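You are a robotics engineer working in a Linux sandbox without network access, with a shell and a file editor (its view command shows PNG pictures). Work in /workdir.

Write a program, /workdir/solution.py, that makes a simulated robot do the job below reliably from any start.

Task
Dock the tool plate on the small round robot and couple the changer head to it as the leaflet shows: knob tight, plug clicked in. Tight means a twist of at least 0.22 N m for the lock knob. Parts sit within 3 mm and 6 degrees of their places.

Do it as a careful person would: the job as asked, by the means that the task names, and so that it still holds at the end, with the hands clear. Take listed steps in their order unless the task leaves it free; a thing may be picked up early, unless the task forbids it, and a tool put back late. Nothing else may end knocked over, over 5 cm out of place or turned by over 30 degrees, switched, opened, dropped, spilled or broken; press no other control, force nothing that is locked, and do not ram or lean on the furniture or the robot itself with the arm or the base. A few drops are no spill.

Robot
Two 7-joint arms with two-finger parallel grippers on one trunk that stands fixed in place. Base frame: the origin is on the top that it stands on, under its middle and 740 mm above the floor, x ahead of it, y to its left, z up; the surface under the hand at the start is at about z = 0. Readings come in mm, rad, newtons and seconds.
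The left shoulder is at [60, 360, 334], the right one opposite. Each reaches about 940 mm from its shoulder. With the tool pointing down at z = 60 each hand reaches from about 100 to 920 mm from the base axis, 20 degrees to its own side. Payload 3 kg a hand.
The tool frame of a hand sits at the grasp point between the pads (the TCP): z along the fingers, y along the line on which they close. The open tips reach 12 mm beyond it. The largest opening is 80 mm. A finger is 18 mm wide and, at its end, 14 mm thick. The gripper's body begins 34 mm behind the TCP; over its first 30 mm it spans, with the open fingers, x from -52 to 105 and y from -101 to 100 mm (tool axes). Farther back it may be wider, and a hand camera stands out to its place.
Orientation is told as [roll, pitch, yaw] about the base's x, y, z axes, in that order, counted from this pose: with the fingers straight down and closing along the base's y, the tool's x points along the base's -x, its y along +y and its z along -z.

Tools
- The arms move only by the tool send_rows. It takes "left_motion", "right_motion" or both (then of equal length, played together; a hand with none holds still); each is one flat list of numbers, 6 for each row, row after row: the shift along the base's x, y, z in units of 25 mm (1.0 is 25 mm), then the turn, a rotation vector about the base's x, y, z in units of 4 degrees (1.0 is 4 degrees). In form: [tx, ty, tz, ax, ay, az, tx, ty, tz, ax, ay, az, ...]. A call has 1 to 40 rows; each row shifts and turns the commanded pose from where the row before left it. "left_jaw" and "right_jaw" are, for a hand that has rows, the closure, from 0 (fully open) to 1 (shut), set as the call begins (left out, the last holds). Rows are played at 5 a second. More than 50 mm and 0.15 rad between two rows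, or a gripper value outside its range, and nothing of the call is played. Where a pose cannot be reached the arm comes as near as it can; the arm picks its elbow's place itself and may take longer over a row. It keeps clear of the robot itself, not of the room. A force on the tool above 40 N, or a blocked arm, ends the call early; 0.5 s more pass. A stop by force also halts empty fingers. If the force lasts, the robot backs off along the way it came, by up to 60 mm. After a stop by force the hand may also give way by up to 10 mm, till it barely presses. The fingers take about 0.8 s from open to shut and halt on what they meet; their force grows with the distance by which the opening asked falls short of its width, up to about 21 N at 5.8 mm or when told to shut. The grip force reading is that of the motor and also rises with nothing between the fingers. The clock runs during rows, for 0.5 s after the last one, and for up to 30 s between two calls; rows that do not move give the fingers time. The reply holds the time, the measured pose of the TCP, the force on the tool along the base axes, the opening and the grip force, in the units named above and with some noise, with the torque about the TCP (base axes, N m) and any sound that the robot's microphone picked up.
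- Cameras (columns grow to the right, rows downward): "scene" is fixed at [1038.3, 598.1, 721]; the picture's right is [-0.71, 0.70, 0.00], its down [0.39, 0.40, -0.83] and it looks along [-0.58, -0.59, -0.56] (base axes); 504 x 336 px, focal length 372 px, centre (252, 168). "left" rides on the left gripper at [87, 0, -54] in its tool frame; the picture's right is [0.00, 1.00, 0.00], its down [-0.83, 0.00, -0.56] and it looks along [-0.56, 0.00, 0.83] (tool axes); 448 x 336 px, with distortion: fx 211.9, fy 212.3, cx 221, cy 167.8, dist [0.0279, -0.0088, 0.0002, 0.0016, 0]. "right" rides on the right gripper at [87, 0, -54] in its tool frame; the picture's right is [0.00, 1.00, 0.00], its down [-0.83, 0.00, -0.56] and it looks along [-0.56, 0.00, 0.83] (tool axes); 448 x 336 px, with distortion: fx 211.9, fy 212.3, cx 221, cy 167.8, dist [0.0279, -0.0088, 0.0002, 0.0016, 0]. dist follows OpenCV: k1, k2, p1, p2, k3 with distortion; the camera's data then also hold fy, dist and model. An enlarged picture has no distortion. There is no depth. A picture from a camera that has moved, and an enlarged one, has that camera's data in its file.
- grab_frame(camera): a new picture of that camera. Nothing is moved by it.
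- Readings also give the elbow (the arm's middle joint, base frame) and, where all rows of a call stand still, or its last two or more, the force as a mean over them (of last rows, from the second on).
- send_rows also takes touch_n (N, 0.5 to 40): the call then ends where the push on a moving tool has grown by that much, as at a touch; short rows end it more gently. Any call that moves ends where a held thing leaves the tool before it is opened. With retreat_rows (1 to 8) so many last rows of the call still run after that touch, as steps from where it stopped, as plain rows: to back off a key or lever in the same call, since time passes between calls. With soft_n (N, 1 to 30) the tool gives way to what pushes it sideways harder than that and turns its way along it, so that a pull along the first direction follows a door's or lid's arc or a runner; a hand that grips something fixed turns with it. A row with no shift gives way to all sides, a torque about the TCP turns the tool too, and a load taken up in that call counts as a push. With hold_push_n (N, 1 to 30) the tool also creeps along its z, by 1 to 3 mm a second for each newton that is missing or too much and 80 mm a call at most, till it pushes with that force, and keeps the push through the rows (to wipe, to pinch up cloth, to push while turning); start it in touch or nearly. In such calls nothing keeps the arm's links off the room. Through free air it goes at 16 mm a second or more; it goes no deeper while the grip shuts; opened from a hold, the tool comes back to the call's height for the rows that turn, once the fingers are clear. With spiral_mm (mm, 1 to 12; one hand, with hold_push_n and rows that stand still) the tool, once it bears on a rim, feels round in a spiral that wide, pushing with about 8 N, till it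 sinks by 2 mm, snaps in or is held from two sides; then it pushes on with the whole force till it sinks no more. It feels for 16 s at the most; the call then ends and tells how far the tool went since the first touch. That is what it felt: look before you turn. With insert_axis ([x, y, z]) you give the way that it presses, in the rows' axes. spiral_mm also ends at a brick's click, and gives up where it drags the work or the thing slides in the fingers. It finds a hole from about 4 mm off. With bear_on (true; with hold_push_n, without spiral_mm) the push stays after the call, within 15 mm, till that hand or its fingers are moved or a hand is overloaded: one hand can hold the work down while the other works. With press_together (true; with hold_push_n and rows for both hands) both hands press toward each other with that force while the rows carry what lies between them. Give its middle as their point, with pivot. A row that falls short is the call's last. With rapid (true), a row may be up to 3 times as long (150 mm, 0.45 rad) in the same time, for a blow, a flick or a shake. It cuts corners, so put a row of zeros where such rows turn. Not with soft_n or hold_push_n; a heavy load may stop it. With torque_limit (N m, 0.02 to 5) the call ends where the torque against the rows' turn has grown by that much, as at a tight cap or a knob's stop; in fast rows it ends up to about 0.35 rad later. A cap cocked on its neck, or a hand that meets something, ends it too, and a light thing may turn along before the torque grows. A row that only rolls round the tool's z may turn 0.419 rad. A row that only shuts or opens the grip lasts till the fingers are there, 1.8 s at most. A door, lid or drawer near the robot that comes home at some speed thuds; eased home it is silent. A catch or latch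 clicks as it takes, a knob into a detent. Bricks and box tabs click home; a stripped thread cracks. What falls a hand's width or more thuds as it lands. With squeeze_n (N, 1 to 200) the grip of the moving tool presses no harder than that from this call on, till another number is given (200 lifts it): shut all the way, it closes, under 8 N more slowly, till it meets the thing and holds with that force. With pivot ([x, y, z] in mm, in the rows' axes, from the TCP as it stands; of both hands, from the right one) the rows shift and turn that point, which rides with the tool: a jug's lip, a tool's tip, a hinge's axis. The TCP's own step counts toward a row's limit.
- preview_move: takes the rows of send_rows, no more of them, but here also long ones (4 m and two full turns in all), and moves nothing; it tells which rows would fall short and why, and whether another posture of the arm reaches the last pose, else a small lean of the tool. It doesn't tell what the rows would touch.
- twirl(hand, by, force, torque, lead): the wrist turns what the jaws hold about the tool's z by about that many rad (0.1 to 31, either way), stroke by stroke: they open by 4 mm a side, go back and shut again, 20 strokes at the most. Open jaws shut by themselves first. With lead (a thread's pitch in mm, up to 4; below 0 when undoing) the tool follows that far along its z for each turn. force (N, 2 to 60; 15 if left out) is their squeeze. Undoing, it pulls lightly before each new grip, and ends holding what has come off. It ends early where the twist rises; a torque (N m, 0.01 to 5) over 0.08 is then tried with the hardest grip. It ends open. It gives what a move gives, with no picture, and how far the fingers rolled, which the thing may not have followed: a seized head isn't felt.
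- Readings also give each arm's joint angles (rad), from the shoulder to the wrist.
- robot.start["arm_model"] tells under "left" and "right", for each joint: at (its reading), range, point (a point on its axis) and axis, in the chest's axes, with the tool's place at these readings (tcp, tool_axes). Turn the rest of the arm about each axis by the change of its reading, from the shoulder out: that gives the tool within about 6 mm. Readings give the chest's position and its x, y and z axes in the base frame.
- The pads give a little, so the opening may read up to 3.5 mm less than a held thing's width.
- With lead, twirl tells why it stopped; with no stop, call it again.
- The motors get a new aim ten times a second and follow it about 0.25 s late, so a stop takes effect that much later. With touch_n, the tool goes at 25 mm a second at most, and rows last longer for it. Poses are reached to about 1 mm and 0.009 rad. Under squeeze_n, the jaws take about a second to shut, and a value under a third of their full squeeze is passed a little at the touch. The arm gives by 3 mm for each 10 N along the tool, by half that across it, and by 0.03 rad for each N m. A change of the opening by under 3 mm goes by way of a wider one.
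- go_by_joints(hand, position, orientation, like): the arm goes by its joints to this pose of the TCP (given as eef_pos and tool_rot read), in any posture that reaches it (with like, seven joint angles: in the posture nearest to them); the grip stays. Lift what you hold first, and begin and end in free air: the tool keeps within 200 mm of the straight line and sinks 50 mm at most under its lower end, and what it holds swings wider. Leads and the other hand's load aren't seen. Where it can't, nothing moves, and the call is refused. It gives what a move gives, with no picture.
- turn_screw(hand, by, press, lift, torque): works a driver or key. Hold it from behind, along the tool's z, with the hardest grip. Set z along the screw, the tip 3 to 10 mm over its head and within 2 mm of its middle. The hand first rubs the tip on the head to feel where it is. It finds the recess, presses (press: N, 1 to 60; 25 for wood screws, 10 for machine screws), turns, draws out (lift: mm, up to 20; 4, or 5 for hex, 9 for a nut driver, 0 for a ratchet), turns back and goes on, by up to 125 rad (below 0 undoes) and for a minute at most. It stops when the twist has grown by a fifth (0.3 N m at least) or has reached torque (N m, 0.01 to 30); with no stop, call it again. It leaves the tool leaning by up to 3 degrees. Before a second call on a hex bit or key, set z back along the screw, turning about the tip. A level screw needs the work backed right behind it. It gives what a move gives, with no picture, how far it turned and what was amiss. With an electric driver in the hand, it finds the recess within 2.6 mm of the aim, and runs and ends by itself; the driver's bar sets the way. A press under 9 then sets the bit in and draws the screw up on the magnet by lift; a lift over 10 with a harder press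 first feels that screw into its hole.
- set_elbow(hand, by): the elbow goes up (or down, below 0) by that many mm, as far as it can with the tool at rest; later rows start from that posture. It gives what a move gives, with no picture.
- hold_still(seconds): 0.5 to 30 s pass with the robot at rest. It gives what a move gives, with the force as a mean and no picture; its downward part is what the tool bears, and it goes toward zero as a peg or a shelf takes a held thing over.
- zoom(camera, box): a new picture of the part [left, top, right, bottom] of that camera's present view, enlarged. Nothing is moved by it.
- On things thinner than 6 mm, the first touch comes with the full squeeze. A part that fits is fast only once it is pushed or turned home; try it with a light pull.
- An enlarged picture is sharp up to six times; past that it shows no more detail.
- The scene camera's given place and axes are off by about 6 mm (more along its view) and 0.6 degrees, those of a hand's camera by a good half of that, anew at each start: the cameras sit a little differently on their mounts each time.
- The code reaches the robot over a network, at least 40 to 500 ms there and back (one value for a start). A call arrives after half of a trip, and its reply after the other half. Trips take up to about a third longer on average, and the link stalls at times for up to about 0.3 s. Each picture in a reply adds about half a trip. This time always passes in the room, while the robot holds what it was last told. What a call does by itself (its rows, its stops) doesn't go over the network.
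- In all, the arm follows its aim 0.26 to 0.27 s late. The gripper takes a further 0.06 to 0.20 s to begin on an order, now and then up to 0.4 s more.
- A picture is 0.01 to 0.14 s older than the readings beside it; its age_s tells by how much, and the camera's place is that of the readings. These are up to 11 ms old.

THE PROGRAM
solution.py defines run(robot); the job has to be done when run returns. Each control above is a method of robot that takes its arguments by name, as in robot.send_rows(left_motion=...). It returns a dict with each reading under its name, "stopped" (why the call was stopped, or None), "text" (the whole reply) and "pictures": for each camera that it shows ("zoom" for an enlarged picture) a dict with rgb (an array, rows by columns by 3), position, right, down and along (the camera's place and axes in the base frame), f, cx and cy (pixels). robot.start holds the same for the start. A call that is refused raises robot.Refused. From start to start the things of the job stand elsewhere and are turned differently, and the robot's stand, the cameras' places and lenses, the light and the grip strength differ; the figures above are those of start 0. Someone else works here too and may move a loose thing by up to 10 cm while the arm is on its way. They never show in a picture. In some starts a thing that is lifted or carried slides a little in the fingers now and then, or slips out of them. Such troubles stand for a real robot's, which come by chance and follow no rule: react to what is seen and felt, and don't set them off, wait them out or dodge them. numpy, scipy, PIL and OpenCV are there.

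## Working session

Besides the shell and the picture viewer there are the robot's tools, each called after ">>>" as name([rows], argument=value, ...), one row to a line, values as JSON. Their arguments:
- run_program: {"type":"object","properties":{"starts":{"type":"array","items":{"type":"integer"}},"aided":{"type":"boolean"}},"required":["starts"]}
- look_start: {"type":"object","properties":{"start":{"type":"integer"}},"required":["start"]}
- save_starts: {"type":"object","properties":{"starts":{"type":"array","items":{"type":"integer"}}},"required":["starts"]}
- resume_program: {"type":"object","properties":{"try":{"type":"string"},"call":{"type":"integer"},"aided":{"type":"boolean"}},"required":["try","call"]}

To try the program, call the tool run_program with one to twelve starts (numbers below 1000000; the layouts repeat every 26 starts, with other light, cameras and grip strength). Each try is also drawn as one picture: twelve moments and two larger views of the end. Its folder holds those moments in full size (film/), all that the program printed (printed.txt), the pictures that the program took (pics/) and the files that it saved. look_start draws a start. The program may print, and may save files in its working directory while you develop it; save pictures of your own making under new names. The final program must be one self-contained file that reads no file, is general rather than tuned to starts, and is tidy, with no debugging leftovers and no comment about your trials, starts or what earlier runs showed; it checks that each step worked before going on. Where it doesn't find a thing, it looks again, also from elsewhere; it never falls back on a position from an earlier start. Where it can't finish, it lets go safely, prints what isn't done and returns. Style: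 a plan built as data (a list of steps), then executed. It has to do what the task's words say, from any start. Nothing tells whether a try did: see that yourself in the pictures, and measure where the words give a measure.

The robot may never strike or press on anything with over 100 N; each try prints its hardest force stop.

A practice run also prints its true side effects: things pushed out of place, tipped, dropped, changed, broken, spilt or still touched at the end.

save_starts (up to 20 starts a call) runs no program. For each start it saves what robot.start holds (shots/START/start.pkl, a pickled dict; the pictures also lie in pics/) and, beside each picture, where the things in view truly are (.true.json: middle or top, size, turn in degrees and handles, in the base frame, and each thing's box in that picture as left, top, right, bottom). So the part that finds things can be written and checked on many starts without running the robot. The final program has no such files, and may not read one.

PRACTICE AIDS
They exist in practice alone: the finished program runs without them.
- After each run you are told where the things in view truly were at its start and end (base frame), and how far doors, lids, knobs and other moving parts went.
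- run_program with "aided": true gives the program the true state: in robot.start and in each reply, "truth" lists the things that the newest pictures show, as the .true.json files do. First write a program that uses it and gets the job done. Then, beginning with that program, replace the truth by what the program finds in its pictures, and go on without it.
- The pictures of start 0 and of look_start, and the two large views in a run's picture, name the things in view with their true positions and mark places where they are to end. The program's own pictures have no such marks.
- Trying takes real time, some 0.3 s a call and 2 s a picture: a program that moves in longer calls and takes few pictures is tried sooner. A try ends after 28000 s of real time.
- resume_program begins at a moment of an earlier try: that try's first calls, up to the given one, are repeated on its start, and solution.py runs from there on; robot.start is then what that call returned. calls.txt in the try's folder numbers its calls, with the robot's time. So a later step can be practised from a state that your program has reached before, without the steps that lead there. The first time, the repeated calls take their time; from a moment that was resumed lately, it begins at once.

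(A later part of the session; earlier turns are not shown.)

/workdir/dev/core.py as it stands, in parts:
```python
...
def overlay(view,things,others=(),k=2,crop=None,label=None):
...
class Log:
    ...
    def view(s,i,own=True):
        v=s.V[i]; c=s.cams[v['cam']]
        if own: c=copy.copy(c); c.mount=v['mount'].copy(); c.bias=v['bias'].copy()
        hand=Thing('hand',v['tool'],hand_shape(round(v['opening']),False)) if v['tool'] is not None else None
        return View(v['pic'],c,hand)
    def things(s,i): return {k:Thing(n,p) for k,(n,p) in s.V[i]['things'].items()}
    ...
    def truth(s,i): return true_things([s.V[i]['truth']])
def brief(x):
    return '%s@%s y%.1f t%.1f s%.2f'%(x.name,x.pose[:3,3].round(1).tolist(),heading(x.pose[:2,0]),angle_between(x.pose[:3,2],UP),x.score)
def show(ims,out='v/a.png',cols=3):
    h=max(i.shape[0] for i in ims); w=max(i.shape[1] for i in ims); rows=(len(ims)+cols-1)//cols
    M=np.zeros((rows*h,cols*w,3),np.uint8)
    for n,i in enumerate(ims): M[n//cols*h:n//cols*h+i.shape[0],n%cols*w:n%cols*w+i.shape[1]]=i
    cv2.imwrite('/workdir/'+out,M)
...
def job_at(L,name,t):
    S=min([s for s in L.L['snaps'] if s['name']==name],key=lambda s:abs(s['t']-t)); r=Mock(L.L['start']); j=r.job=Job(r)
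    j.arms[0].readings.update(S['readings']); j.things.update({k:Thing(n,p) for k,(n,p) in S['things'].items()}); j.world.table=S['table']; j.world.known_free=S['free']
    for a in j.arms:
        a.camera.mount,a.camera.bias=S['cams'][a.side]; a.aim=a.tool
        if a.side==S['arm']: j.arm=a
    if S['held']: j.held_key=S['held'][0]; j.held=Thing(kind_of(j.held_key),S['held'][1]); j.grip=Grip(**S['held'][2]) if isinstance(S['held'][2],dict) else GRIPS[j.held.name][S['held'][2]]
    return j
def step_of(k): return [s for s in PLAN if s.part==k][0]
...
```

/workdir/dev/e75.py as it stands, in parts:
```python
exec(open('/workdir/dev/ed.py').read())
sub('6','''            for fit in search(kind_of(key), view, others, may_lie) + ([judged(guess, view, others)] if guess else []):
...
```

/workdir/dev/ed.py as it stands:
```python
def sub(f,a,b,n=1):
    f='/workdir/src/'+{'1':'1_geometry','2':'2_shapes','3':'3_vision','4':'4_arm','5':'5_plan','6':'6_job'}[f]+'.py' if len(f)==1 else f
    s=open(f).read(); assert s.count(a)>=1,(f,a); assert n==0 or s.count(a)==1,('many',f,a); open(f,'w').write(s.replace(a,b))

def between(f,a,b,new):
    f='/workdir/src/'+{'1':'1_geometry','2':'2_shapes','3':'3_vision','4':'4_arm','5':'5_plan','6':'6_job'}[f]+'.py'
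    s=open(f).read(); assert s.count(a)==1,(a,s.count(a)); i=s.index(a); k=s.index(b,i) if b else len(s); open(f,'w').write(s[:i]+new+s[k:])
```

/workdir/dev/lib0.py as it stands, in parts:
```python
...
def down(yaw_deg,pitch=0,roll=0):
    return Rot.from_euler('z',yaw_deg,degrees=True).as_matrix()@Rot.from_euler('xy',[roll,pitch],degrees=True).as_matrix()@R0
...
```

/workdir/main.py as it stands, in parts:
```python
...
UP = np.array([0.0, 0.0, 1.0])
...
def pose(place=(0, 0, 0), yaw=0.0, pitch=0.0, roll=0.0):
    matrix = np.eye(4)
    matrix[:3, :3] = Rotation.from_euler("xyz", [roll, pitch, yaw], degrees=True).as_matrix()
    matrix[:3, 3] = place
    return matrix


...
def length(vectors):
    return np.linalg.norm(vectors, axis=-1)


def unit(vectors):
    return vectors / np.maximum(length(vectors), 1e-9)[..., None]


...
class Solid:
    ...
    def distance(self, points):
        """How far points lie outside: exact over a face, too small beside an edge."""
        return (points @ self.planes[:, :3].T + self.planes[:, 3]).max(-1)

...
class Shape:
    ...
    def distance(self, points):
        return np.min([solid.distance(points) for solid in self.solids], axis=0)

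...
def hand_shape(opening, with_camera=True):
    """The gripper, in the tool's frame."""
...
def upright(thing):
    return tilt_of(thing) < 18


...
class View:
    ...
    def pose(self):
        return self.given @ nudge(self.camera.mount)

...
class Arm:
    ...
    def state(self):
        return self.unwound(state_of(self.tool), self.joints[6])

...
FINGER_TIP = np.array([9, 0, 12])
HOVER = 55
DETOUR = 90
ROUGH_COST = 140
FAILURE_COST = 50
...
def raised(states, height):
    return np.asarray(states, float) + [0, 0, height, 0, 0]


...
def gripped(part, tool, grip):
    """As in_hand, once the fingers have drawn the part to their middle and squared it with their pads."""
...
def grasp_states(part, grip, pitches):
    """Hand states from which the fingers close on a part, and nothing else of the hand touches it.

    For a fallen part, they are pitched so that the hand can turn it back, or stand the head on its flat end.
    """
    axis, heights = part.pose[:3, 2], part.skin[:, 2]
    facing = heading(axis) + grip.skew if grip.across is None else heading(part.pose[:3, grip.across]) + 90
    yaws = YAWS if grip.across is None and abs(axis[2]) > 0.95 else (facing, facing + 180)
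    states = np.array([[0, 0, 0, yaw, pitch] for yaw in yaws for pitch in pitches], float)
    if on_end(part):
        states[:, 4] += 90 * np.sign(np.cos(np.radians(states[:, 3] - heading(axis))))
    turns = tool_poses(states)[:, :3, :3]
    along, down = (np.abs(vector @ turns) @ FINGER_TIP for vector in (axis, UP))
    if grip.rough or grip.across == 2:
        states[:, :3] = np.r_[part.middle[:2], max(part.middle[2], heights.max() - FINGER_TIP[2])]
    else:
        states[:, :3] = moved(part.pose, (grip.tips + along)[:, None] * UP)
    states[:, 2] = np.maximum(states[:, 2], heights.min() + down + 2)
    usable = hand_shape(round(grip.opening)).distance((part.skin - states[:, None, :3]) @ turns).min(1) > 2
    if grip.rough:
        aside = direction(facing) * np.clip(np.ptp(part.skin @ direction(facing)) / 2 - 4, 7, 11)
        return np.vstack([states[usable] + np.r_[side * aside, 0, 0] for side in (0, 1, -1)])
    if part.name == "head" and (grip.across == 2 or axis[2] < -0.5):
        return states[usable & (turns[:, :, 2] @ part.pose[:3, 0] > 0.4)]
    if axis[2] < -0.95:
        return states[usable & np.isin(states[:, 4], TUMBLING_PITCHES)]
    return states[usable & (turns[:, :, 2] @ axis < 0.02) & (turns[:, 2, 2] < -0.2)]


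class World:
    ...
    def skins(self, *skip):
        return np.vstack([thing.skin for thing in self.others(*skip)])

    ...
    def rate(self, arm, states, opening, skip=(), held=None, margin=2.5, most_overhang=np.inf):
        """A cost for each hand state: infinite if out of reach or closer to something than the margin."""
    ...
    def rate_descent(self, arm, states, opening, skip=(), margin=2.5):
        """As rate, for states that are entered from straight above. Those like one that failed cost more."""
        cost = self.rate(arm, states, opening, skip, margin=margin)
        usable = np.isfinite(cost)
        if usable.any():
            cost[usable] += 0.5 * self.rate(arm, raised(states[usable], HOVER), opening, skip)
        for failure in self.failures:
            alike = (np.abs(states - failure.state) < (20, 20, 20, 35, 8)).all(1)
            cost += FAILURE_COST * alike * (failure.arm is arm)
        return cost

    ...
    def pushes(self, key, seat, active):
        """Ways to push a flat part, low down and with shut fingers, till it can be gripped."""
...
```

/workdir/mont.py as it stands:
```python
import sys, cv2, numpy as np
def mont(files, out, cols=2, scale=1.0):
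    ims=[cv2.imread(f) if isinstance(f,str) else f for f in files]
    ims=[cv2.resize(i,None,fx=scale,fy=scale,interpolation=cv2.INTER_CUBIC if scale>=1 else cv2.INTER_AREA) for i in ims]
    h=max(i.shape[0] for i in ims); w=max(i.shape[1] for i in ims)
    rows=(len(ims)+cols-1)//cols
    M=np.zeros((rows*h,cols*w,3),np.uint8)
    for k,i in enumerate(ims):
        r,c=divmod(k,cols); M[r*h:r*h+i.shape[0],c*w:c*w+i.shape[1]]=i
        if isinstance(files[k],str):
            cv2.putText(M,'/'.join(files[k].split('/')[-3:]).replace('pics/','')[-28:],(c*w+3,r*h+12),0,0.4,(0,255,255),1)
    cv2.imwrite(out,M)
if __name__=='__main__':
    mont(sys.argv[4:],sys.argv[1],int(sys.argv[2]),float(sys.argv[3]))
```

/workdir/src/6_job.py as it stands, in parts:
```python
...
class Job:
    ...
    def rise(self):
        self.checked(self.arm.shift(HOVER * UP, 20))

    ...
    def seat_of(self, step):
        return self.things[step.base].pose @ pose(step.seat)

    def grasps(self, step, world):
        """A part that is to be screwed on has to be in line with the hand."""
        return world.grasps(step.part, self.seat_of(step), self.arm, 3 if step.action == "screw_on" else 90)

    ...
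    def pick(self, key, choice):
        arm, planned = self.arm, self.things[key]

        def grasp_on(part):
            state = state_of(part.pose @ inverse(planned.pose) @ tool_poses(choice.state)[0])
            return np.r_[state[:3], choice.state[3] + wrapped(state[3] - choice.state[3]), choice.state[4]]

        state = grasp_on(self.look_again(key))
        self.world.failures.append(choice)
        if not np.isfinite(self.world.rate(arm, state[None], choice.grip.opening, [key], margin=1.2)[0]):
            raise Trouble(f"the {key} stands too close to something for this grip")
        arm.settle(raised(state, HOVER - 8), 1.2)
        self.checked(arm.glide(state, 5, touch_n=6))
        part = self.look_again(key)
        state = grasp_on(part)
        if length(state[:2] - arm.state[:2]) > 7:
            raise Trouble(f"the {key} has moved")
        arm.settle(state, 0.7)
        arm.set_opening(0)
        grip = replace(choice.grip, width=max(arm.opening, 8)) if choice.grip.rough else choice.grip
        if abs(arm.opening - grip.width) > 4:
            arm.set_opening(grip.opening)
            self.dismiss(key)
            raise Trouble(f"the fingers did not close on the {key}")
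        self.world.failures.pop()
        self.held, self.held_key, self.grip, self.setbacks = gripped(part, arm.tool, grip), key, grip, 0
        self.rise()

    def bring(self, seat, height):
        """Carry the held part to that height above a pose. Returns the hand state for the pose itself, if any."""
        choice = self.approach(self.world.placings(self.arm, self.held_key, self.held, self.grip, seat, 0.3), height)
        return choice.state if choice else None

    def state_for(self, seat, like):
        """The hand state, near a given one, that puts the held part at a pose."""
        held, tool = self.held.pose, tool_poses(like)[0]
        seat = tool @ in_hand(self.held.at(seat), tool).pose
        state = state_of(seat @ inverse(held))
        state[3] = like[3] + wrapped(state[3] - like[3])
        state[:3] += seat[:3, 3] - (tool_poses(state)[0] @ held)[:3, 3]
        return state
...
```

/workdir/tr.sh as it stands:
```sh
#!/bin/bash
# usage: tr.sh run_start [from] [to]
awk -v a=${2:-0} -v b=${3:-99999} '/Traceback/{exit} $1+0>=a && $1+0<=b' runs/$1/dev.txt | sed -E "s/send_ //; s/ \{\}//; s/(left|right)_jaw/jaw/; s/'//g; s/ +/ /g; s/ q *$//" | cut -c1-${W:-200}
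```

```bash
cd /workdir; cat > /tmp/a.py <<'E'
exec(open('/workdir/dev/core.py').read())
L=Log('036_start168')
print(L.L.keys())
for i,v in enumerate(L.V):
    if 405<v['t']<600: print(i,round(v['t']),v['cam'],v['held'] and v['held'][0], [ (k,brief(t)) for k,t in L.truth(i).items() if 'pin' in k or k=='plate'])
E
python3 /tmp/a.py | cut -c1-330; cat src/2_shapes.py | sed -n 95,200p
```

```text
dict_keys(['views', 'snaps', 'moves', 'start'])
    def hides(self, points, eye):
        hidden = length(np.cross(unit(points - eye), self.middle - eye)) < self.radius
        if hidden.any():
            hidden[hidden] = np.any([solid.hides(points[hidden], eye) for solid in self.solids], axis=0)
        return hidden


def circle(radius, z, count=32):
    return np.array([radius * direction(360 * i / count) + z * UP for i in range(count)])


def box(x, y, z):
    return np.array(list(itertools.product(x, y, z)), float)


def turned(colour, *profile, count=32):
    """A round solid from pairs of radius and height."""
    return Solid(colour, *[circle(radius, z, count) for radius, z in profile])


def oval(colour, radius, half_width, height):
    """A disc with two flat sides."""
    limit = np.degrees(np.arcsin(half_width / radius))
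    rim = np.array([side * radius * direction(a) for a in np.linspace(-limit, limit, 13) for side in (1, -1)])
    return Solid(colour, rim, rim + height * UP)


def rest_post(colour, spigot, pin):
    return Shape([turned(colour, (spigot - 1.2, 0), (spigot, 1.5), (spigot, 12)),
                  turned(colour, (10, 12), (10, 36)),
                  turned(colour, (pin, 36), (pin, 45), (pin - 1.5, 49))])


@lru_cache(None)
def hand_shape(opening, with_camera=True):
    """The gripper, in the tool's frame."""
    gap = opening / 2
    fingers = [Solid("", box((-9, 9), (side * gap, side * (gap + 14)), (-8, 12)),
                     box((-10.5, 10.5), (side * (gap + 13), side * (gap + 28)), (-34,))) for side in (1, -1)]
    palm = Solid("", box((-19, 19), (-101, 101), (-34,)), box((-32, 32), (-103, 103), (-85, -160)))
    sensor = Solid("", box((-52, -20), (-16, 16), (-78, -42)))
    camera = Solid("", moved(CAMERA_IN_TOOL, box((-13, 13), (-13, 13), (-25, 0))))
    stalk = Solid("", box((88,), (-6, 6), (-76, -62)), box((28,), (-6, 6), (-96, -80)))
    return Shape(fingers + [palm, sensor] + [camera, stalk] * with_camera, step=12)


ROUND_PARTS = ("blue post", "orange post", "pin", "knob", "plug")
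FLAT_TOPS = {"round robot": 100, "holder": 18, "plate": 140, "head": 166}
PIN_HOLES = [(-20, 15), (20, 15)]
RINGS = [Mark((-38, 0, 100), 14.95, 12, "blue ink"), Mark((38, 0, 100), 14.95, 12, "orange ink")]
DRUM = [turned("grey", (118, 88), (118, 100), count=72), turned("", (126, 10), (126, 45), (118, 86), count=72)]
SHAPES = {
    "drum": Shape(DRUM, step=10),
    "round robot": Shape([], [Mark((0, 0, 100), 118), *RINGS], step=10, bulk=DRUM),
    "blue post": rest_post("blue", 6, 5),
    "orange post": rest_post("orange", 5, 3.5),
    "plate": Shape(
        [oval("gold", 51.6, 26.8, 16), turned("", (3.8, 16), (3.8, 54), count=16)],
        [Mark((-38, 0, 16), 8.4, 6.7, "not gold"), Mark((38, 0, 16), 8.4, 6.7)]
        + [Mark((*hole, 16), 7.3) for hole in PIN_HOLES] + [Mark((x, 0, 0), 5.3) for x in (-38, 38)], step=3),
    "pin": Shape([turned("steel", (5, 0), (6, 1), (6, 30), (3.5, 36))], step=1.5),
    "head": Shape(
        [oval("grey", 45.8, 26.7, 26), Solid("blue", box((-75.5, -45), (-16.8, 16.8), (0, 21.5))),
         Solid("black", box((45.7, 81.8), (-17.8, 17.8), (0, 26)))],
        [Mark((64, 0, 26), 7.3)] + [Mark((0, 0, z), 5.5) for z in (0, 26)]
        + [Mark((*hole, z), 7.3) for hole in PIN_HOLES for z in (0, 26)], step=3,
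        bulk=[Solid("", box((-87, -75), (-13, 13), (6, 16)))]),
    "knob": Shape([turned("red", (17.2, 0), (16.7, 18))],
                  [Mark((0, 0, 18), 6.4, 4.4, "not red"), Mark((0, 0, 0), 4.5, colour="not gold")]),
    "plug": Shape([turned("", (5.5, 0), (6, 1), (6, 10)), turned("", (9, 10), (9, 20.1)),
                   turned("green", (8.9, 20.1), (8.9, 37.1), (5.8, 43.2))]),
    "holder": Shape([Solid("white", box((-75, 75), (-50, 50), (0, 18)))], step=8),
    "leaflet": Shape([Solid("white", box((-210, 210), (-95, -93), (0,)), box((-210, 210), (52, 54), (265,)))], step=14,
                     bulk=[Solid("", box((-208, 208), (-90, 96), (0,)), box((-208, 208), (54,), (260,)))]),
    "mast": Shape([turned("", (55, 0), (55, 50)), Solid("", box((-130, 70), (-35, 35), (50, 115))),
                   Solid("", circle(22, 115, 12), circle(22, 800, 12) - (165, 0, 0))], step=14),
    "arm base": Shape([turned("", (80, 0), (70, 400)),
                       Solid("", box((-155, 35), (-100, 100), (0, 20)), box((-155, 0), (-75, 75), (110,)))], step=20),
}


@dataclass
class Thing:
    """A shape at a pose."""
    name: str
    pose: np.ndarray
    shape: Shape = None
    score: float = 0.0

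    def __post_init__(self):
        self.shape = self.shape or SHAPES[self.name]

    @property
    def middle(self):
        return moved(self.pose, self.shape.middle)

    @property
    def skin(self):
        return moved(self.pose, self.shape.skin)

    def at(self, new_pose):
        return Thing(self.name, new_pose, self.shape, self.score)

    def distance(self, points):
        return self.shape.distance(moved(inverse(self.pose), points))
Traceback (most recent call last):
  File "/tmp/a.py", line 5, in <module>
    if 405<v['t']<600: print(i,round(v['t']),v['cam'],v['held'] and v['held'][0], [ (k,brief(t)) for k,t in L.truth(i).items() if 'pin' in k or k=='plate'])
           ~^^^^^
KeyError: 't'
```

View /workdir/runs/036_start168/film/10_575s.png

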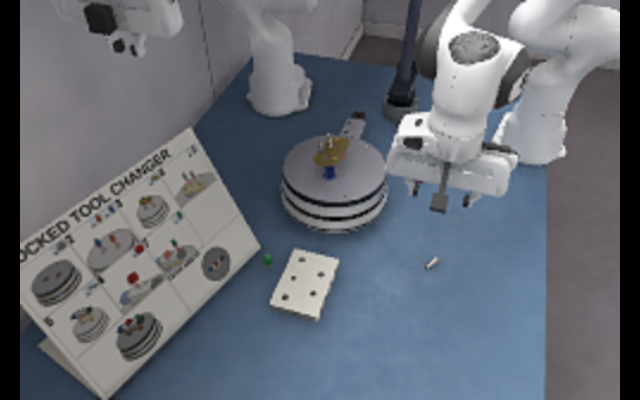

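```bash
cd /workdir; cat > /tmp/a.py <<'E'
exec(open('/workdir/dev/core.py').read())
L=Log('036_start168')
print(L.V[0].keys())
for i,v in enumerate(L.V):
    t=v.get('time',0)
    if i>55: print(i,t,v['cam'],v['held'] and v['held'][0], [ (k,brief(t)) for k,t in L.truth(i).items() if 'pin' in k or k=='plate'])
print(L.L['moves'][0])
E
python3 /tmp/a.py | cut -c1-260 | head -70; cat dev/sheet.py
```

```text
dict_keys(['cam', 'pic', 'truth', 'tag', 'tool', 'opening', 'mount', 'bias', 'things', 'held'])
56 0 left None [('plate', 'plate@[400.0, -79.0, 124.0] y-180.0 t0.0 s0.00'), ('pin 1', 'pin@[419.0, -94.0, 128.0] y81.0 t0.0 s0.00'), ('pin 2', 'pin@[572.0, 23.0, 0.0] y-123.0 t0.0 s0.00')]
57 0 left None [('plate', 'plate@[400.0, -79.0, 124.0] y180.0 t0.0 s0.00'), ('pin 1', 'pin@[419.0, -94.0, 128.0] y81.0 t0.0 s0.00'), ('pin 2', 'pin@[572.0, 23.0, 0.0] y-123.0 t0.0 s0.00')]
58 0 left None [('plate', 'plate@[400.0, -79.0, 124.0] y180.0 t0.0 s0.00'), ('pin 1', 'pin@[419.0, -94.0, 128.0] y81.0 t0.0 s0.00'), ('pin 2', 'pin@[572.0, 23.0, 0.0] y-123.0 t0.0 s0.00')]
59 0 left None [('plate', 'plate@[400.0, -79.0, 124.0] y-180.0 t0.0 s0.00'), ('pin 1', 'pin@[419.0, -94.0, 128.0] y81.0 t0.0 s0.00'), ('pin 2', 'pin@[458.0, -60.0, 99.0] y177.0 t0.0 s0.00')]
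60 0 left None [('plate', 'plate@[400.0, -79.0, 124.0] y-180.0 t0.0 s0.00'), ('pin 1', 'pin@[419.0, -94.0, 128.0] y81.0 t0.0 s0.00'), ('pin 2', 'pin@[458.0, -60.0, 99.0] y177.0 t0.0 s0.00')]
61 0 left None [('plate', 'plate@[400.0, -79.0, 124.0] y-180.0 t0.0 s0.00'), ('pin 1', 'pin@[419.0, -94.0, 128.0] y81.0 t0.0 s0.00'), ('pin 2', 'pin@[458.0, -60.0, 99.0] y177.0 t0.0 s0.00')]
62 0 left None [('plate', 'plate@[400.0, -79.0, 124.0] y-180.0 t0.0 s0.00'), ('pin 1', 'pin@[419.0, -94.0, 128.0] y81.0 t0.0 s0.00'), ('pin 2', 'pin@[458.0, -60.0, 99.0] y177.0 t0.0 s0.00')]
63 0 right None [('plate', 'plate@[400.0, -79.0, 124.0] y-180.0 t0.0 s0.00'), ('pin 1', 'pin@[419.0, -94.0, 128.0] y81.0 t0.0 s0.00'), ('pin 2', 'pin@[458.0, -60.0, 99.0] y177.0 t0.0 s0.00')]
64 0 right None [('plate', 'plate@[400.0, -79.0, 124.0] y-180.0 t0.0 s0.00'), ('pin 1', 'pin@[419.0, -94.0, 128.0] y81.0 t0.0 s0.00'), ('pin 2', 'pin@[458.0, -60.0, 99.0] y177.0 t0.0 s0.00')]
65 0 right None [('plate', 'plate@[400.0, -79.0, 124.0] y-180.0 t0.0 s0.00'), ('pin 1', 'pin@[419.0, -94.0, 128.0] y81.0 t0.0 s0.00'), ('pin 2', 'pin@[458.0, -60.0, 99.0] y177.0 t0.0 s0.00')]
66 0 right None [('plate', 'plate@[400.0, -79.0, 124.0] y-180.0 t0.0 s0.00'), ('pin 1', 'pin@[419.0, -94.0, 128.0] y81.0 t0.0 s0.00'), ('pin 2', 'pin@[458.0, -60.0, 99.0] y177.0 t0.0 s0.00')]
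67 0 right None [('plate', 'plate@[400.0, -79.0, 124.0] y-180.0 t0.0 s0.00'), ('pin 1', 'pin@[419.0, -94.0, 128.0] y81.0 t0.0 s0.00'), ('pin 2', 'pin@[458.0, -60.0, 99.0] y177.0 t0.0 s0.00')]
68 0 right None [('plate', 'plate@[400.0, -79.0, 124.0] y-180.0 t0.0 s0.00'), ('pin 1', 'pin@[419.0, -94.0, 128.0] y81.0 t0.0 s0.00'), ('pin 2', 'pin@[458.0, -60.0, 99.0] y177.0 t0.0 s0.00')]
69 0 right None [('plate', 'plate@[400.0, -79.0, 124.0] y-180.0 t0.0 s0.00'), ('pin 1', 'pin@[419.0, -94.0, 128.0] y81.0 t0.0 s0.00'), ('pin 2', 'pin@[458.0, -60.0, 99.0] y177.0 t0.0 s0.00')]
70 0 right None [('plate', 'plate@[400.0, -79.0, 124.0] y-180.0 t0.0 s0.00'), ('pin 1', 'pin@[419.0, -94.0, 128.0] y81.0 t0.0 s0.00'), ('pin 2', 'pin@[458.0, -60.0, 99.0] y177.0 t0.0 s0.00')]
71 0 left None [('plate', 'plate@[395.0, -91.0, 119.0] y177.0 t0.0 s0.00'), ('pin 1', 'pin@[414.0, -107.0, 132.0] y77.0 t0.0 s0.00'), ('pin 2', 'pin@[554.0, 182.0, -1.0] y-105.0 t0.0 s0.00')]
72 0 left None [('plate', 'plate@[395.0, -91.0, 119.0] y177.0 t0.0 s0.00'), ('pin 1', 'pin@[414.0, -107.0, 132.0] y77.0 t0.0 s0.00'), ('pin 2', 'pin@[554.0, 182.0, -1.0] y-105.0 t0.0 s0.00')]
73 0 left None [('plate', 'plate@[395.0, -91.0, 119.0] y177.0 t0.0 s0.00'), ('pin 1', 'pin@[414.0, -107.0, 132.0] y77.0 t0.0 s0.00'), ('pin 2', 'pin@[554.0, 182.0, -1.0] y-105.0 t0.0 s0.00')]
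74 0 left None [('plate', 'plate@[395.0, -91.0, 119.0] y177.0 t0.0 s0.00'), ('pin 1', 'pin@[414.0, -107.0, 132.0] y77.0 t0.0 s0.00'), ('pin 2', 'pin@[554.0, 182.0, -1.0] y-105.0 t0.0 s0.00')]
75 0 left None [('plate', 'plate@[395.0, -91.0, 119.0] y177.0 t0.0 s0.00'), ('pin 1', 'pin@[414.0, -107.0, 132.0] y77.0 t0.0 s0.00'), ('pin 2', 'pin@[554.0, 182.0, -1.0] y-105.0 t0.0 s0.00')]
76 0 left None [('plate', 'plate@[395.0, -91.0, 119.0] y177.0 t0.0 s0.00'), ('pin 1', 'pin@[415.0, -107.0, 132.0] y77.0 t0.0 s0.00'), ('pin 2', 'pin@[560.0, 164.0, -1.0] y-121.0 t0.0 s0.00')]
77 0 left None [('plate', 'plate@[395.0, -91.0, 119.0] y177.0 t0.0 s0.00'), ('pin 1', 'pin@[415.0, -107.0, 132.0] y77.0 t0.0 s0.00'), ('pin 2', 'pin@[560.0, 164.0, -1.0] y-121.0 t0.0 s0.00')]
78 0 left None [('plate', 'plate@[395.0, -91.0, 119.0] y177.0 t0.0 s0.00'), ('pin 1', 'pin@[415.0, -107.0, 132.0] y77.0 t0.0 s0.00'), ('pin 2', 'pin@[560.0, 164.0, -1.0] y-121.0 t0.0 s0.00')]
79 0 left None [('plate', 'plate@[395.0, -91.0, 119.0] y177.0 t0.0 s0.00'), ('pin 1', 'pin@[415.0, -107.0, 132.0] y77.0 t0.0 s0.00'), ('pin 2', 'pin@[560.0, 164.0, -1.0] y-121.0 t0.0 s0.00')]
80 0 left None [('plate', 'plate@[395.0, -91.0, 119.0] y177.0 t0.0 s0.00'), ('pin 1', 'pin@[415.0, -107.0, 132.0] y77.0 t0.0 s0.00'), ('pin 2', 'pin@[560.0, 164.0, -1.0] y-121.0 t0.0 s0.00')]
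81 0 left None [('plate', 'plate@[395.0, -92.0, 119.0] y177.0 t0.0 s0.00'), ('pin 1', 'pin@[415.0, -107.0, 132.0] y77.0 t0.0 s0.00'), ('pin 2', 'pin@[560.0, 163.0, -1.0] y-119.0 t0.0 s0.00')]
82 0 left None [('plate', 'plate@[395.0, -92.0, 119.0] y177.0 t0.0 s0.00'), ('pin 1', 'pin@[415.0, -107.0, 132.0] y77.0 t0.0 s0.00'), ('pin 2', 'pin@[560.0, 163.0, -1.0] y-119.0 t0.0 s0.00')]
83 0 left None [('plate', 'plate@[395.0, -92.0, 119.0] y177.0 t0.0 s0.00'), ('pin 1', 'pin@[415.0, -107.0, 132.0] y77.0 t0.0 s0.00'), ('pin 2', 'pin@[560.0, 163.0, -1.0] y-119.0 t0.0 s0.00')]
84 0 left None [('plate', 'plate@[395.0, -92.0, 119.0] y177.0 t0.0 s0.00'), ('pin 1', 'pin@[415.0, -107.0, 132.0] y77.0 t0.0 s0.00'), ('pin 2', 'pin@[560.0, 163.0, -1.0] y-119.0 t0.0 s0.00')]
85 0 left None [('plate', 'plate@[395.0, -92.0, 119.0] y177.0 t0.0 s0.00'), ('pin 1', 'pin@[415.0, -107.0, 132.0] y77.0 t0.0 s0.00'), ('pin 2', 'pin@[560.0, 163.0, -1.0] y-119.0 t0.0 s0.00')]
86 0 left None [('plate', 'plate@[395.0, -92.0, 119.0] y177.0 t0.0 s0.00'), ('pin 1', 'pin@[415.0, -107.0, 132.0] y77.0 t0.0 s0.00'), ('pin 2', 'pin@[559.0, 164.0, -1.0] y-119.0 t0.0 s0.00')]
87 0 left None [('plate', 'plate@[395.0, -92.0, 119.0] y177.0 t0.0 s0.00'), ('pin 1', 'pin@[415.0, -107.0, 132.0] y77.0 t0.0 s0.00'), ('pin 2', 'pin@[559.0, 164.0, -1.0] y-119.0 t0.0 s0.00')]
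88 0 left None [('plate', 'plate@[395.0, -92.0, 119.0] y177.0 t0.0 s0.00'), ('pin 1', 'pin@[415.0, -107.0, 132.0] y77.0 t0.0 s0.00'), ('pin 2', 'pin@[559.0, 164.0, -1.0] y-119.0 t0.0 s0.00')]
89 0 left None [('plate', 'plate@[395.0, -92.0, 119.0] y177.0 t0.0 s0.00'), ('pin 1', 'pin@[415.0, -107.0, 132.0] y77.0 t0.0 s0.00'), ('pin 2', 'pin@[559.0, 164.0, -1.0] y-119.0 t0.0 s0.00')]
90 0 left None [('plate', 'plate@[395.0, -92.0, 119.0] y177.0 t0.0 s0.00'), ('pin 1', 'pin@[415.0, -107.0, 132.0] y77.0 t0.0 s0.00'), ('pin 2', 'pin@[559.0, 164.0, -1.0] y-119.0 t0.0 s0.00')]
91 0 left None [('plate', 'plate@[395.0, -92.0, 119.0] y177.0 t0.0 s0.00'), ('pin 1', 'pin@[415.0, -107.0, 132.0] y77.0 t0.0 s0.00'), ('pin 2', 'pin@[538.0, 177.0, -1.0] y-119.0 t0.0 s0.00')]
92 0 left None [('plate', 'plate@[395.0, -92.0, 119.0] y177.0 t0.0 s0.00'), ('pin 1', 'pin@[415.0, -107.0, 132.0] y77.0 t0.0 s0.00'), ('pin 2', 'pin@[538.0, 177.0, -1.0] y-119.0 t0.0 s0.00')]
93 0 left None [('plate', 'plate@[395.0, -92.0, 119.0] y177.0 t0.0 s0.00'), ('pin 1', 'pin@[415.0, -107.0, 132.0] y77.0 t0.0 s0.00'), ('pin 2', 'pin@[538.0, 177.0, -1.0] y-119.0 t0.0 s0.00')]
94 0 left None [('plate', 'plate@[395.0, -92.0, 119.0] y177.0 t0.0 s0.00'), ('pin 1', 'pin@[415.0, -107.0, 132.0] y77.0 t0.0 s0.00'), ('pin 2', 'pin@[538.0, 177.0, -1.0] y-119.0 t0.0 s0.00')]
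95 0 left None [('plate', 'plate@[395.0, -92.0, 119.0] y177.0 t0.0 s0.00'), ('pin 1', 'pin@[415.0, -107.0, 132.0] y77.0 t0.0 s0.00'), ('pin 2', 'pin@[538.0, 177.0, -1.0] y-119.0 t0.0 s0.00')]
96 0 left None [('plate', 'plate@[395.0, -91.0, 119.0] y177.0 t0.0 s0.00'), ('pin 1', 'pin@[414.0, -107.0, 132.0] y77.0 t0.0 s0.00'), ('pin 2', 'pin@[560.0, 164.0, -1.0] y-120.0 t0.0 s0.00')]
97 0 left None [('plate', 'plate@[395.0, -91.0, 119.0] y177.0 t0.0 s0.00'), ('pin 1', 'pin@[414.0, -107.0, 132.0] y77.0 t0.0 s0.00'), ('pin 2', 'pin@[560.0, 164.0, -1.0] y-120.0 t0.0 s0.00')]
98 0 left None [('plate', 'plate@[395.0, -91.0, 119.0] y177.0 t0.0 s0.00'), ('pin 1', 'pin@[414.0, -107.0, 132.0] y77.0 t0.0 s0.00'), ('pin 2', 'pin@[560.0, 164.0, -1.0] y-120.0 t0.0 s0.00')]
99 0 left None [('plate', 'plate@[395.0, -91.0, 119.0] y177.0 t0.0 s0.00'), ('pin 1', 'pin@[414.0, -107.0, 132.0] y77.0 t0.0 s0.00'), ('pin 2', 'pin@[560.0, 164.0, -1.0] y-120.0 t0.0 s0.00')]
100 0 left None [('plate', 'plate@[395.0, -91.0, 119.0] y177.0 t0.0 s0.00'), ('pin 1', 'pin@[414.0, -107.0, 132.0] y77.0 t0.0 s0.00'), ('pin 2', 'pin@[560.0, 164.0, -1.0] y-120.0 t0.0 s0.00')]
('send_rows', 'right', {'right_motion': [-0.7305556880667519, -0.520208061553376, 0.42030078940476867, 0.018325956812459833, 0.299626745344963, -1.749935998030279, -0.7305556880667564, -0.5202080615533771, 0.42030078940476867, 0.054704672631164006, 0.295160000
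import sys,glob,cv2,numpy as np
F=sorted(glob.glob('/workdir/runs/%s/pics/*_zoom.png'%sys.argv[1])); a,b=int(sys.argv[2]),int(sys.argv[3]); k=float(sys.argv[4]); cols=int(sys.argv[5]); print(len(F))
ims=[]
for f in F[a:b]:
    im=cv2.resize(cv2.imread(f),(int(448*k),int(336*k)),interpolation=cv2.INTER_AREA); cv2.putText(im,f.split('/')[-1][:3],(2,12),0,.4,(0,255,255),1); ims.append(im)
while len(ims)%cols: ims.append(ims[0]*0)
cv2.imwrite('/workdir/v/a.png',np.vstack([np.hstack(ims[i:i+cols]) for i in range(0,len(ims),cols)]))
```

```bash
cd /workdir; W=165 ./tr.sh 036_start168 335 383 | grep -vE "go_by| pic " | tail -32; cat > /tmp/a.py <<'E'
exec(open('/workdir/dev/core.py').read())
L=Log('036_start168')
ims=[]
for i in (66,68,69,70):
    v=L.view(i); T=L.things(i)
    ims.append(overlay(v,[T[k] for k in ('pin 2','plate') if k in T],k=1,label=str(i)))
show(ims,cols=2)
E
python3 /tmp/a.py
```

```text
 368.5 => approach right c156 [458.0, -60.0, 117.0, 207.0, -36.0] w35.42691453623979 dFalse cpu 0.1
 368.5 pick pin 2 right c156 [458.0, -60.0, 117.0, 207.0, -36.0] w35.42691453623979 dFalse
 368.5 look_again pin 2
 368.5 TROUBLE look_again the pin 2 lies the other way round
 368.5 TROUBLE pick the pin 2 lies the other way round
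 368.5 TROUBLE fetch the pin 2 lies the other way round
 368.5 TROUBLE line_up the pin 2 lies the other way round
 368.5 TROUBLE set_in the pin 2 lies the other way round
 368.5 recover
 368.5 r 6 {touch_n: 15} [458.3, -59.0, 226.6] [-0.1, -35.7, -153.1] F [-0.4, 0.6, 0.0] w 54.8
 371.6 set_in pin 2
 371.6 line_up pin 2
 371.6 fetch pin 2
 371.6 find pin 2
 371.6 approach 55
 371.6 r 4 {jaw: 0.36} [458.6, -59.1, 170.4] [0.1, -14.9, -138.4] F [0.5, -1.0, 0.0] w 51.1
 373.9 => approach right c155 [458.0, -59.0, 116.0, 222.0, -15.0] w31.466251762801367 dFalse cpu 0.0
 373.9 pick pin 2 right c155 [458.0, -59.0, 116.0, 222.0, -15.0] w31.466251762801367 dFalse
 373.9 look_again pin 2
 373.9 => look_again pin@[458.7, -41.9, 106.0] y-3.0 t90.0 s0.63 cpu 0.1
 373.9 r 1 [457.6, -59.6, 162.2] [0.1, -14.9, -137.9] F [0.4, 0.1, -0.4] w 51.1
 374.9 r 10 {touch_n: 6} [457.5, -58.7, 115.6] [0.1, -14.9, -137.9] F [-0.5, 0.5, 0.3] w 51.1
 377.5 look_again pin 2
 377.5 => look_again pin@[458.6, -41.7, 106.0] y-3.0 t90.0 s0.71 cpu 0.1
 377.5 r 1 [457.5, -58.7, 115.8] [0.1, -14.9, -137.9] F [0.6, -1.1, 0.3] w 51.1
 378.5 r 1 [458.0, -60.1, 115.6] [-0.1, -15.3, -138.3] F [1.0, -0.7, 0.1] w 51.1
 379.3 r 3 {jaw: 1.0} [457.9, -59.5, 115.8] [0.0, -15.1, -138.2] F [-0.7, 0.8, -0.8] w 10.3
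 380.9 r 3 [457.3, -60.6, 171.2] [0.0, -15.1, -138.1] F [0.4, -0.8, -0.3] w 10.3
 382.1 set_down pin 2
 382.1 approach 30
 382.1 park left 35
 382.1 l 14 [632.6, 259.3, 468.9] [0.0, 0.2, -10.0] F [0.2, -0.6, 0.0] w 79.8 q [0.2, 0.1, 0.0, 1.6, 0.0, 1.4, 0.0] 
```

View /workdir/v/a.png

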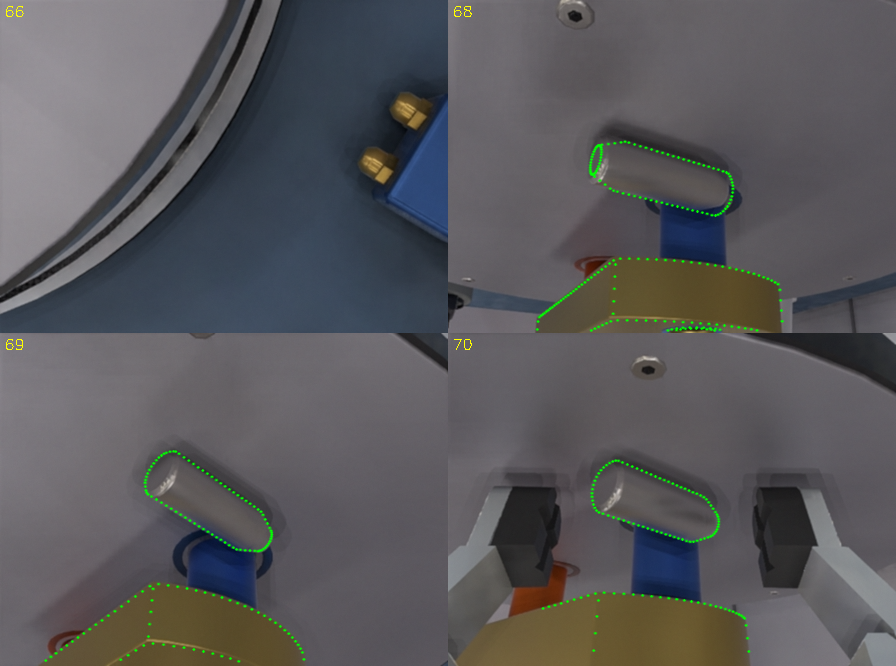

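```bash
cd /workdir; cat > /tmp/e.py <<'E'
exec(open('/workdir/dev/ed.py').read())
sub('5','''    usable = hand_shape(round(grip.opening)).distance((part.skin - states[:, None, :3]) @ turns).min(1) > 2
''','''    passing = np.vstack([part.skin - height * UP for height in ((0,) if upright(part) else (0, *PASSING_HEIGHTS))])
    usable = hand_shape(round(grip.opening)).distance((passing - states[:, None, :3]) @ turns).min(1) > 2
''')
sub('5','''and nothing else of the hand touches it.
''','''and the hand does not touch it on its way down.
''')
sub('5','''HOVER = 55
''','''HOVER = 55
PASSING_HEIGHTS = (14, 28, 42)
''')
sub('5','''        usable = np.isfinite(cost)
        if usable.any():
            cost[usable] += 0.5 * self.rate(arm, raised(states[usable], HOVER), opening, skip)
''','''        for height in PASSING_HEIGHTS:
            slanted = np.flatnonzero(np.isfinite(cost) & (np.abs(states[:, 4]) > 10))
            if len(slanted):
                passing = self.rate(arm, raised(states[slanted], height), opening, skip, margin=margin)
                cost[slanted[np.isinf(passing)]] = np.inf
        usable = np.isfinite(cost)
        if usable.any():
            cost[usable] += 0.5 * self.rate(arm, raised(states[usable], HOVER), opening, skip)
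''')
sub('6','''        self.held, self.held_key, self.grip, self.setbacks = gripped(part, arm.tool, grip), key, grip, 0
        self.rise()
''','''        self.held, self.held_key, self.grip, self.setbacks = gripped(part, arm.tool, grip), key, grip, 0
        if not upright(part):
            self.draw_clear(part)
        self.rise()

    def draw_clear(self, part):
        """Draw a fallen part away from what stands over it, so that it does not catch there on the way up."""
        offsets = self.world.skins(self.held_key) - part.middle
        overhead = offsets[(offsets[:, 2] > 12) & (length(offsets[:, :2]) < part.shape.radius + 4)]
        if len(overhead):
            shift = 2 * UP - 18 * unit(overhead.mean(0) * (1, 1, 0))
            goal = self.arm.commanded + np.r_[shift, 0, 0]
            if np.isfinite(self.world.rate_descent(self.arm, goal[None], self.arm.opening, [self.held_key])[0]):
                self.arm.shift(shift, 5, touch_n=5)
''')
E
python3 /tmp/e.py; cat > /tmp/a.py <<'E'
exec(open('/workdir/dev/core.py').read())
L=Log('036_start46')
print([(s['name'],round(s['t'])) for s in L.L['snaps'] if s['name'] in('pick','push_clear')])
for s in [s for s in L.L['snaps'] if s['name']=='pick'][-9::3]:
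    j=job_at(L,'pick',s['t'])
    if 'plate' not in j.things: continue
    print(s['t'],brief(j.things['plate']), j.things['plate'].pose[:3,:3].round(2).tolist())
    t=time.time(); C=j.grasps(step_of('plate'),j.world); print(time.time()-t)
    for c in C[:5]: print('  ',c.arm.side,round(c.cost),c.state.round(),c.grip,c.direct)
    if not C:
        t=time.time(); P=j.world.pushes('plate',j.seat_of(step_of('plate')),j.arm); print('pushes',len(P),time.time()-t)
E
python3 /tmp/a.py; cat runs/036_start46/printed.txt | cut -c1-150
```

```text
[('pick', 79), ('pick', 121), ('pick', 146), ('pick', 182), ('pick', 204), ('pick', 252), ('pick', 281), ('pick', 288), ('pick', 333), ('pick', 339), ('pick', 346), ('pick', 353), ('pick', 372), ('pick', 379), ('pick', 386), ('pick', 393), ('pick', 411)]
333.0 plate@[172.7, 31.1, 31.8] y-31.6 t122.0 s0.00 [[0.85, -0.28, 0.44], [-0.52, -0.45, 0.72], [0.0, -0.85, -0.53]]
0.09112858772277832
pushes 0 0.9251813888549805
353.3 plate@[172.5, 31.1, 31.8] y-31.6 t122.0 s0.00 [[0.85, -0.28, 0.44], [-0.52, -0.45, 0.72], [0.0, -0.85, -0.53]]
0.07249164581298828
pushes 0 0.9218521118164062
385.9 plate@[172.7, 30.8, 31.8] y-31.9 t122.0 s0.00 [[0.85, -0.28, 0.45], [-0.53, -0.45, 0.72], [0.0, -0.85, -0.53]]
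0.07108378410339355
pushes 0 0.9046285152435303
blue post: done
forced drop orange post [ 786. -163.  178.]
orange post: forced
orange post: the orange post has left the fingers
orange post: done
forced drop plate [308.  -0. 194.]
plate: forced
plate: stopped in row 3 (right hand): the force on the tool changed by as much as was asked; the commanded pose now lies on the row's line, as far alo
plate: stopped in row 3 (right hand): the force on the tool changed by as much as was asked; the commanded pose now lies on the row's line, as far alo
plate: stopped in row 3 (left hand): the force on the tool passed its limit at 40 N (the readings are from after the stop); the commanded pose is now 
plate: stopped in row 3 (left hand): the force on the tool passed its limit at 40 N (the readings are from after the stop); the commanded pose is now 
plate: stopped in row 3 (left hand): the force on the tool changed by as much as was asked; the commanded pose now lies on the row's line, as far alon
plate: stopped in row 3 (left hand): the force on the tool passed its limit at 40 N (the readings are from after the stop); the commanded pose is now 
plate: stopped in row 3 (right hand): the force on the tool changed by as much as was asked; the commanded pose now lies on the row's line, as far alo
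plate: stopped in row 3 (right hand): the force on the tool changed by as much as was asked; the commanded pose now lies on the row's line, as far alo
plate: stopped in row 3 (right hand): the force on the tool changed by as much as was asked; the commanded pose now lies on the row's line, as far alo
plate: stopped in row 3 (right hand): the force on the tool changed by as much as was asked; the commanded pose now lies on the row's line, as far alo
plate: stopped in row 3 (left hand): the force on the tool passed its limit at 40 N (the readings are from after the stop); the commanded pose is now 
Not done: plate, pin 1, pin 2, head, knob, plug
cpu 30 s 277 MB
```

```bash
cd /workdir; W=190 ./tr.sh 036_start46 200 345 | grep -vE "go_by| pic |TROUBLE (fetch|line_up|set_in|pick)" | tail -75; sed -n 1,119p src/1_geometry.py | grep -n -A4 "def unit\|def tipped"
```

```text
 272.4 r 2 {jaw: 0.0} [318.0, -37.4, 246.5] [-0.1, 0.0, 29.9] F [1.1, -0.4, -0.1] w 78.4
 273.8 inspect plate plate@[173.0, 31.1, 31.8] y-30.9 t122.0 s0.78
 273.8 r 4 {jaw: 0.0} [203.0, 51.8, 149.0] [-0.2, -0.1, 0.3] F [0.9, 0.3, -0.8] w 79.7
 277.1 => inspect plate@[172.5, 31.5, 31.8] y-31.5 t122.0 s0.74 cpu 1.1
 277.1 approach 55
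 277.1 r 11 {jaw: 0.65} [188.0, 56.8, 71.1] [0.1, 50.1, 58.9] F [-0.9, -0.3, -0.5] w 27.6 q [0.9, 0.7, 0.4, 1.9, -0.0, 1.5, 0.3] 
 281.4 => approach right c103 [189.0, 58.0, 17.0, 59.0, 50.0] w8 dFalse cpu 0.1
 281.4 pick plate right c103 [189.0, 58.0, 17.0, 59.0, 50.0] w8 dFalse
 281.4 look_again plate
 281.4 => look_again plate@[173.0, 31.6, 31.8] y-31.5 t122.0 s0.70 cpu 0.1
 281.4 r 1 [189.5, 57.8, 64.2] [0.0, 50.0, 58.8] F [0.7, 0.1, 0.3] w 27.6
 282.6 r 10 {touch_n: 6} [188.5, 58.1, 60.6] [0.0, 50.0, 58.8] F [0.7, -0.1, 0.5] w 27.6 q TOUCH 
 283.8 recover
 283.8 r 6 {touch_n: 15} [188.1, 57.7, 115.1] [0.1, 49.9, 58.8] F [0.2, 0.8, 0.1] w 27.6
 286.7 set_in plate
 286.7 line_up plate
 286.7 fetch plate
 286.7 find plate
 286.7 approach 55
 286.7 r 2 {jaw: 0.65} [189.7, 56.3, 73.0] [0.1, 36.1, 58.4] F [0.3, -0.9, -0.4] w 27.6
 288.3 => approach right c103 [188.0, 56.0, 17.0, 58.0, 36.0] w8 dFalse cpu 0.0
 288.3 pick plate right c103 [188.0, 56.0, 17.0, 58.0, 36.0] w8 dFalse
 288.3 look_again plate
 288.3 => look_again plate@[172.7, 31.1, 31.8] y-31.6 t122.0 s0.73 cpu 0.1
 288.3 r 1 [188.2, 55.1, 65.0] [0.1, 36.1, 58.4] F [0.2, 0.2, 0.4] w 27.6
 289.4 r 10 {touch_n: 6} [187.9, 55.2, 60.7] [0.1, 36.1, 58.4] F [0.5, 0.8, 0.5] w 27.8 q TOUCH 
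 290.6 recover
 290.6 r 6 {touch_n: 15} [187.7, 55.9, 116.0] [0.2, 36.1, 58.4] F [-0.1, -0.3, 0.3] w 27.8
 293.5 set_in plate
 293.5 line_up plate
 293.5 fetch plate
 293.5 find plate
 293.5 approach 55
 293.5 park right 35
 293.5 r 15 [541.9, -361.8, 472.5] [0.2, -0.3, 90.0] F [-0.1, -0.5, -0.7] w 27.8 q [0.4, -0.3, -0.3, 2.0, -0.1, 1.4, -1.5] 
 300.4 l 2 {jaw: 0.65} [484.7, 186.4, 435.2] [0.2, 4.3, -95.7] F [-0.4, 0.3, -0.8] w 27.9
 303.4 l 2 {jaw: 0.65} [459.9, 172.3, 402.9] [0.2, 8.2, -81.7] F [0.1, -0.1, -0.4] w 27.9
 306.3 l 2 {jaw: 0.65} [433.0, 160.1, 368.3] [0.1, 12.8, -67.8] F [0.2, -0.5, -0.8] w 27.9
 309.3 l 2 {jaw: 0.65} [404.6, 149.4, 338.0] [-0.1, 16.7, -53.7] F [0.3, -0.1, -0.4] w 27.9
 312.3 l 2 {jaw: 0.65} [378.7, 139.6, 301.6] [0.1, 20.9, -39.4] F [-0.1, 0.3, 0.4] w 27.9
 314.3 l 2 {jaw: 0.65} [350.7, 127.4, 269.6] [0.0, 25.1, -25.5] F [-0.1, -0.1, 0.2] w 27.9
 316.2 l 2 {jaw: 0.65} [324.3, 115.0, 238.1] [0.0, 29.1, -11.8] F [-0.4, -0.5, 0.1] w 27.9
 318.2 l 2 {jaw: 0.65} [298.1, 103.4, 202.8] [0.1, 33.1, 2.3] F [-0.1, -0.1, -0.1] w 27.9
 320.3 l 2 {jaw: 0.65} [272.0, 91.1, 170.9] [-0.1, 37.7, 16.0] F [-0.1, 0.8, 0.5] w 27.9
 322.3 l 2 {jaw: 0.65} [245.1, 80.6, 139.0] [0.1, 41.8, 30.4] F [-1.7, -0.3, 0.3] w 27.9
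 324.4 l 2 {jaw: 0.65} [217.8, 69.1, 104.7] [0.3, 45.9, 44.8] F [0.1, -1.0, 0.0] w 27.9
 331.9 l 2 {jaw: 0.65} [190.0, 57.4, 73.2] [0.1, 50.1, 58.6] F [-0.2, -0.5, 0.0] w 27.9
 333.0 => approach left c116 [189.0, 57.0, 17.0, 58.0, 50.0] w8 dFalse cpu 0.8
 333.0 pick plate left c116 [189.0, 57.0, 17.0, 58.0, 50.0] w8 dFalse
 333.0 look_again plate
 333.0 => look_again plate@[172.7, 31.9, 31.8] y-31.7 t122.0 s0.66 cpu 0.1
 333.0 l 1 [190.4, 57.6, 64.5] [0.1, 50.2, 58.5] F [0.5, -0.7, 0.6] w 27.9
 334.2 l 10 {touch_n: 6} [190.1, 57.8, 60.6] [0.1, 50.1, 58.5] F [0.5, 0.9, 0.4] w 27.9 q row 3 (left hand): the force on the tool passed its limit at 40 N (the readings are from after the s
 335.2 recover
 335.2 l 6 {touch_n: 15} [190.3, 57.8, 117.1] [0.1, 50.1, 58.5] F [0.4, 0.1, 0.0] w 27.9 q [stops so far: 1, the hardest at 40 N]
 338.1 set_in plate
 338.1 line_up plate
 338.1 fetch plate
 338.1 find plate
 338.1 approach 55
 338.1 l 2 {jaw: 0.65} [187.7, 56.8, 71.4] [0.4, 36.2, 58.5] F [0.5, 0.3, 0.0] w 27.9 q [stops so far: 1, the hardest at 40 N]
 339.4 => approach left c105 [188.0, 56.0, 17.0, 58.0, 36.0] w8 dFalse cpu 0.0
 339.4 pick plate left c105 [188.0, 56.0, 17.0, 58.0, 36.0] w8 dFalse
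 339.4 look_again plate
 339.4 => look_again plate@[172.5, 31.5, 31.8] y-31.9 t122.0 s0.74 cpu 0.1
 339.4 l 1 [188.1, 56.5, 63.9] [-0.3, 36.0, 58.1] F [-0.1, 0.3, 0.5] w 27.9 q [stops so far: 1, the hardest at 40 N]
 340.6 l 10 {touch_n: 6} [189.4, 55.6, 59.5] [-0.3, 36.0, 58.2] F [0.1, -0.7, 0.7] w 27.9 q row 3 (left hand): the force on the tool passed its limit at 40 N (the readings are from after the
 341.7 recover
 341.7 l 6 {touch_n: 15} [187.9, 56.2, 113.9] [-0.3, 35.9, 58.1] F [-0.7, 0.2, 0.5] w 27.9 q [stops so far: 2, the hardest at 40 N]
 344.6 set_in plate
 344.6 line_up plate
 344.6 fetch plate
 344.6 find plate
 344.6 approach 55
 344.6 l 2 {jaw: 0.65} [189.5, 57.3, 71.6] [0.1, 50.1, 57.9] F [0.0, 0.4, 0.1] w 27.9 q [stops so far: 2, the hardest at 40 N]
89:def unit(vectors):
90-    return vectors / np.maximum(length(vectors), 1e-9)[..., None]
91-
92-
93-def heading(vector):
```

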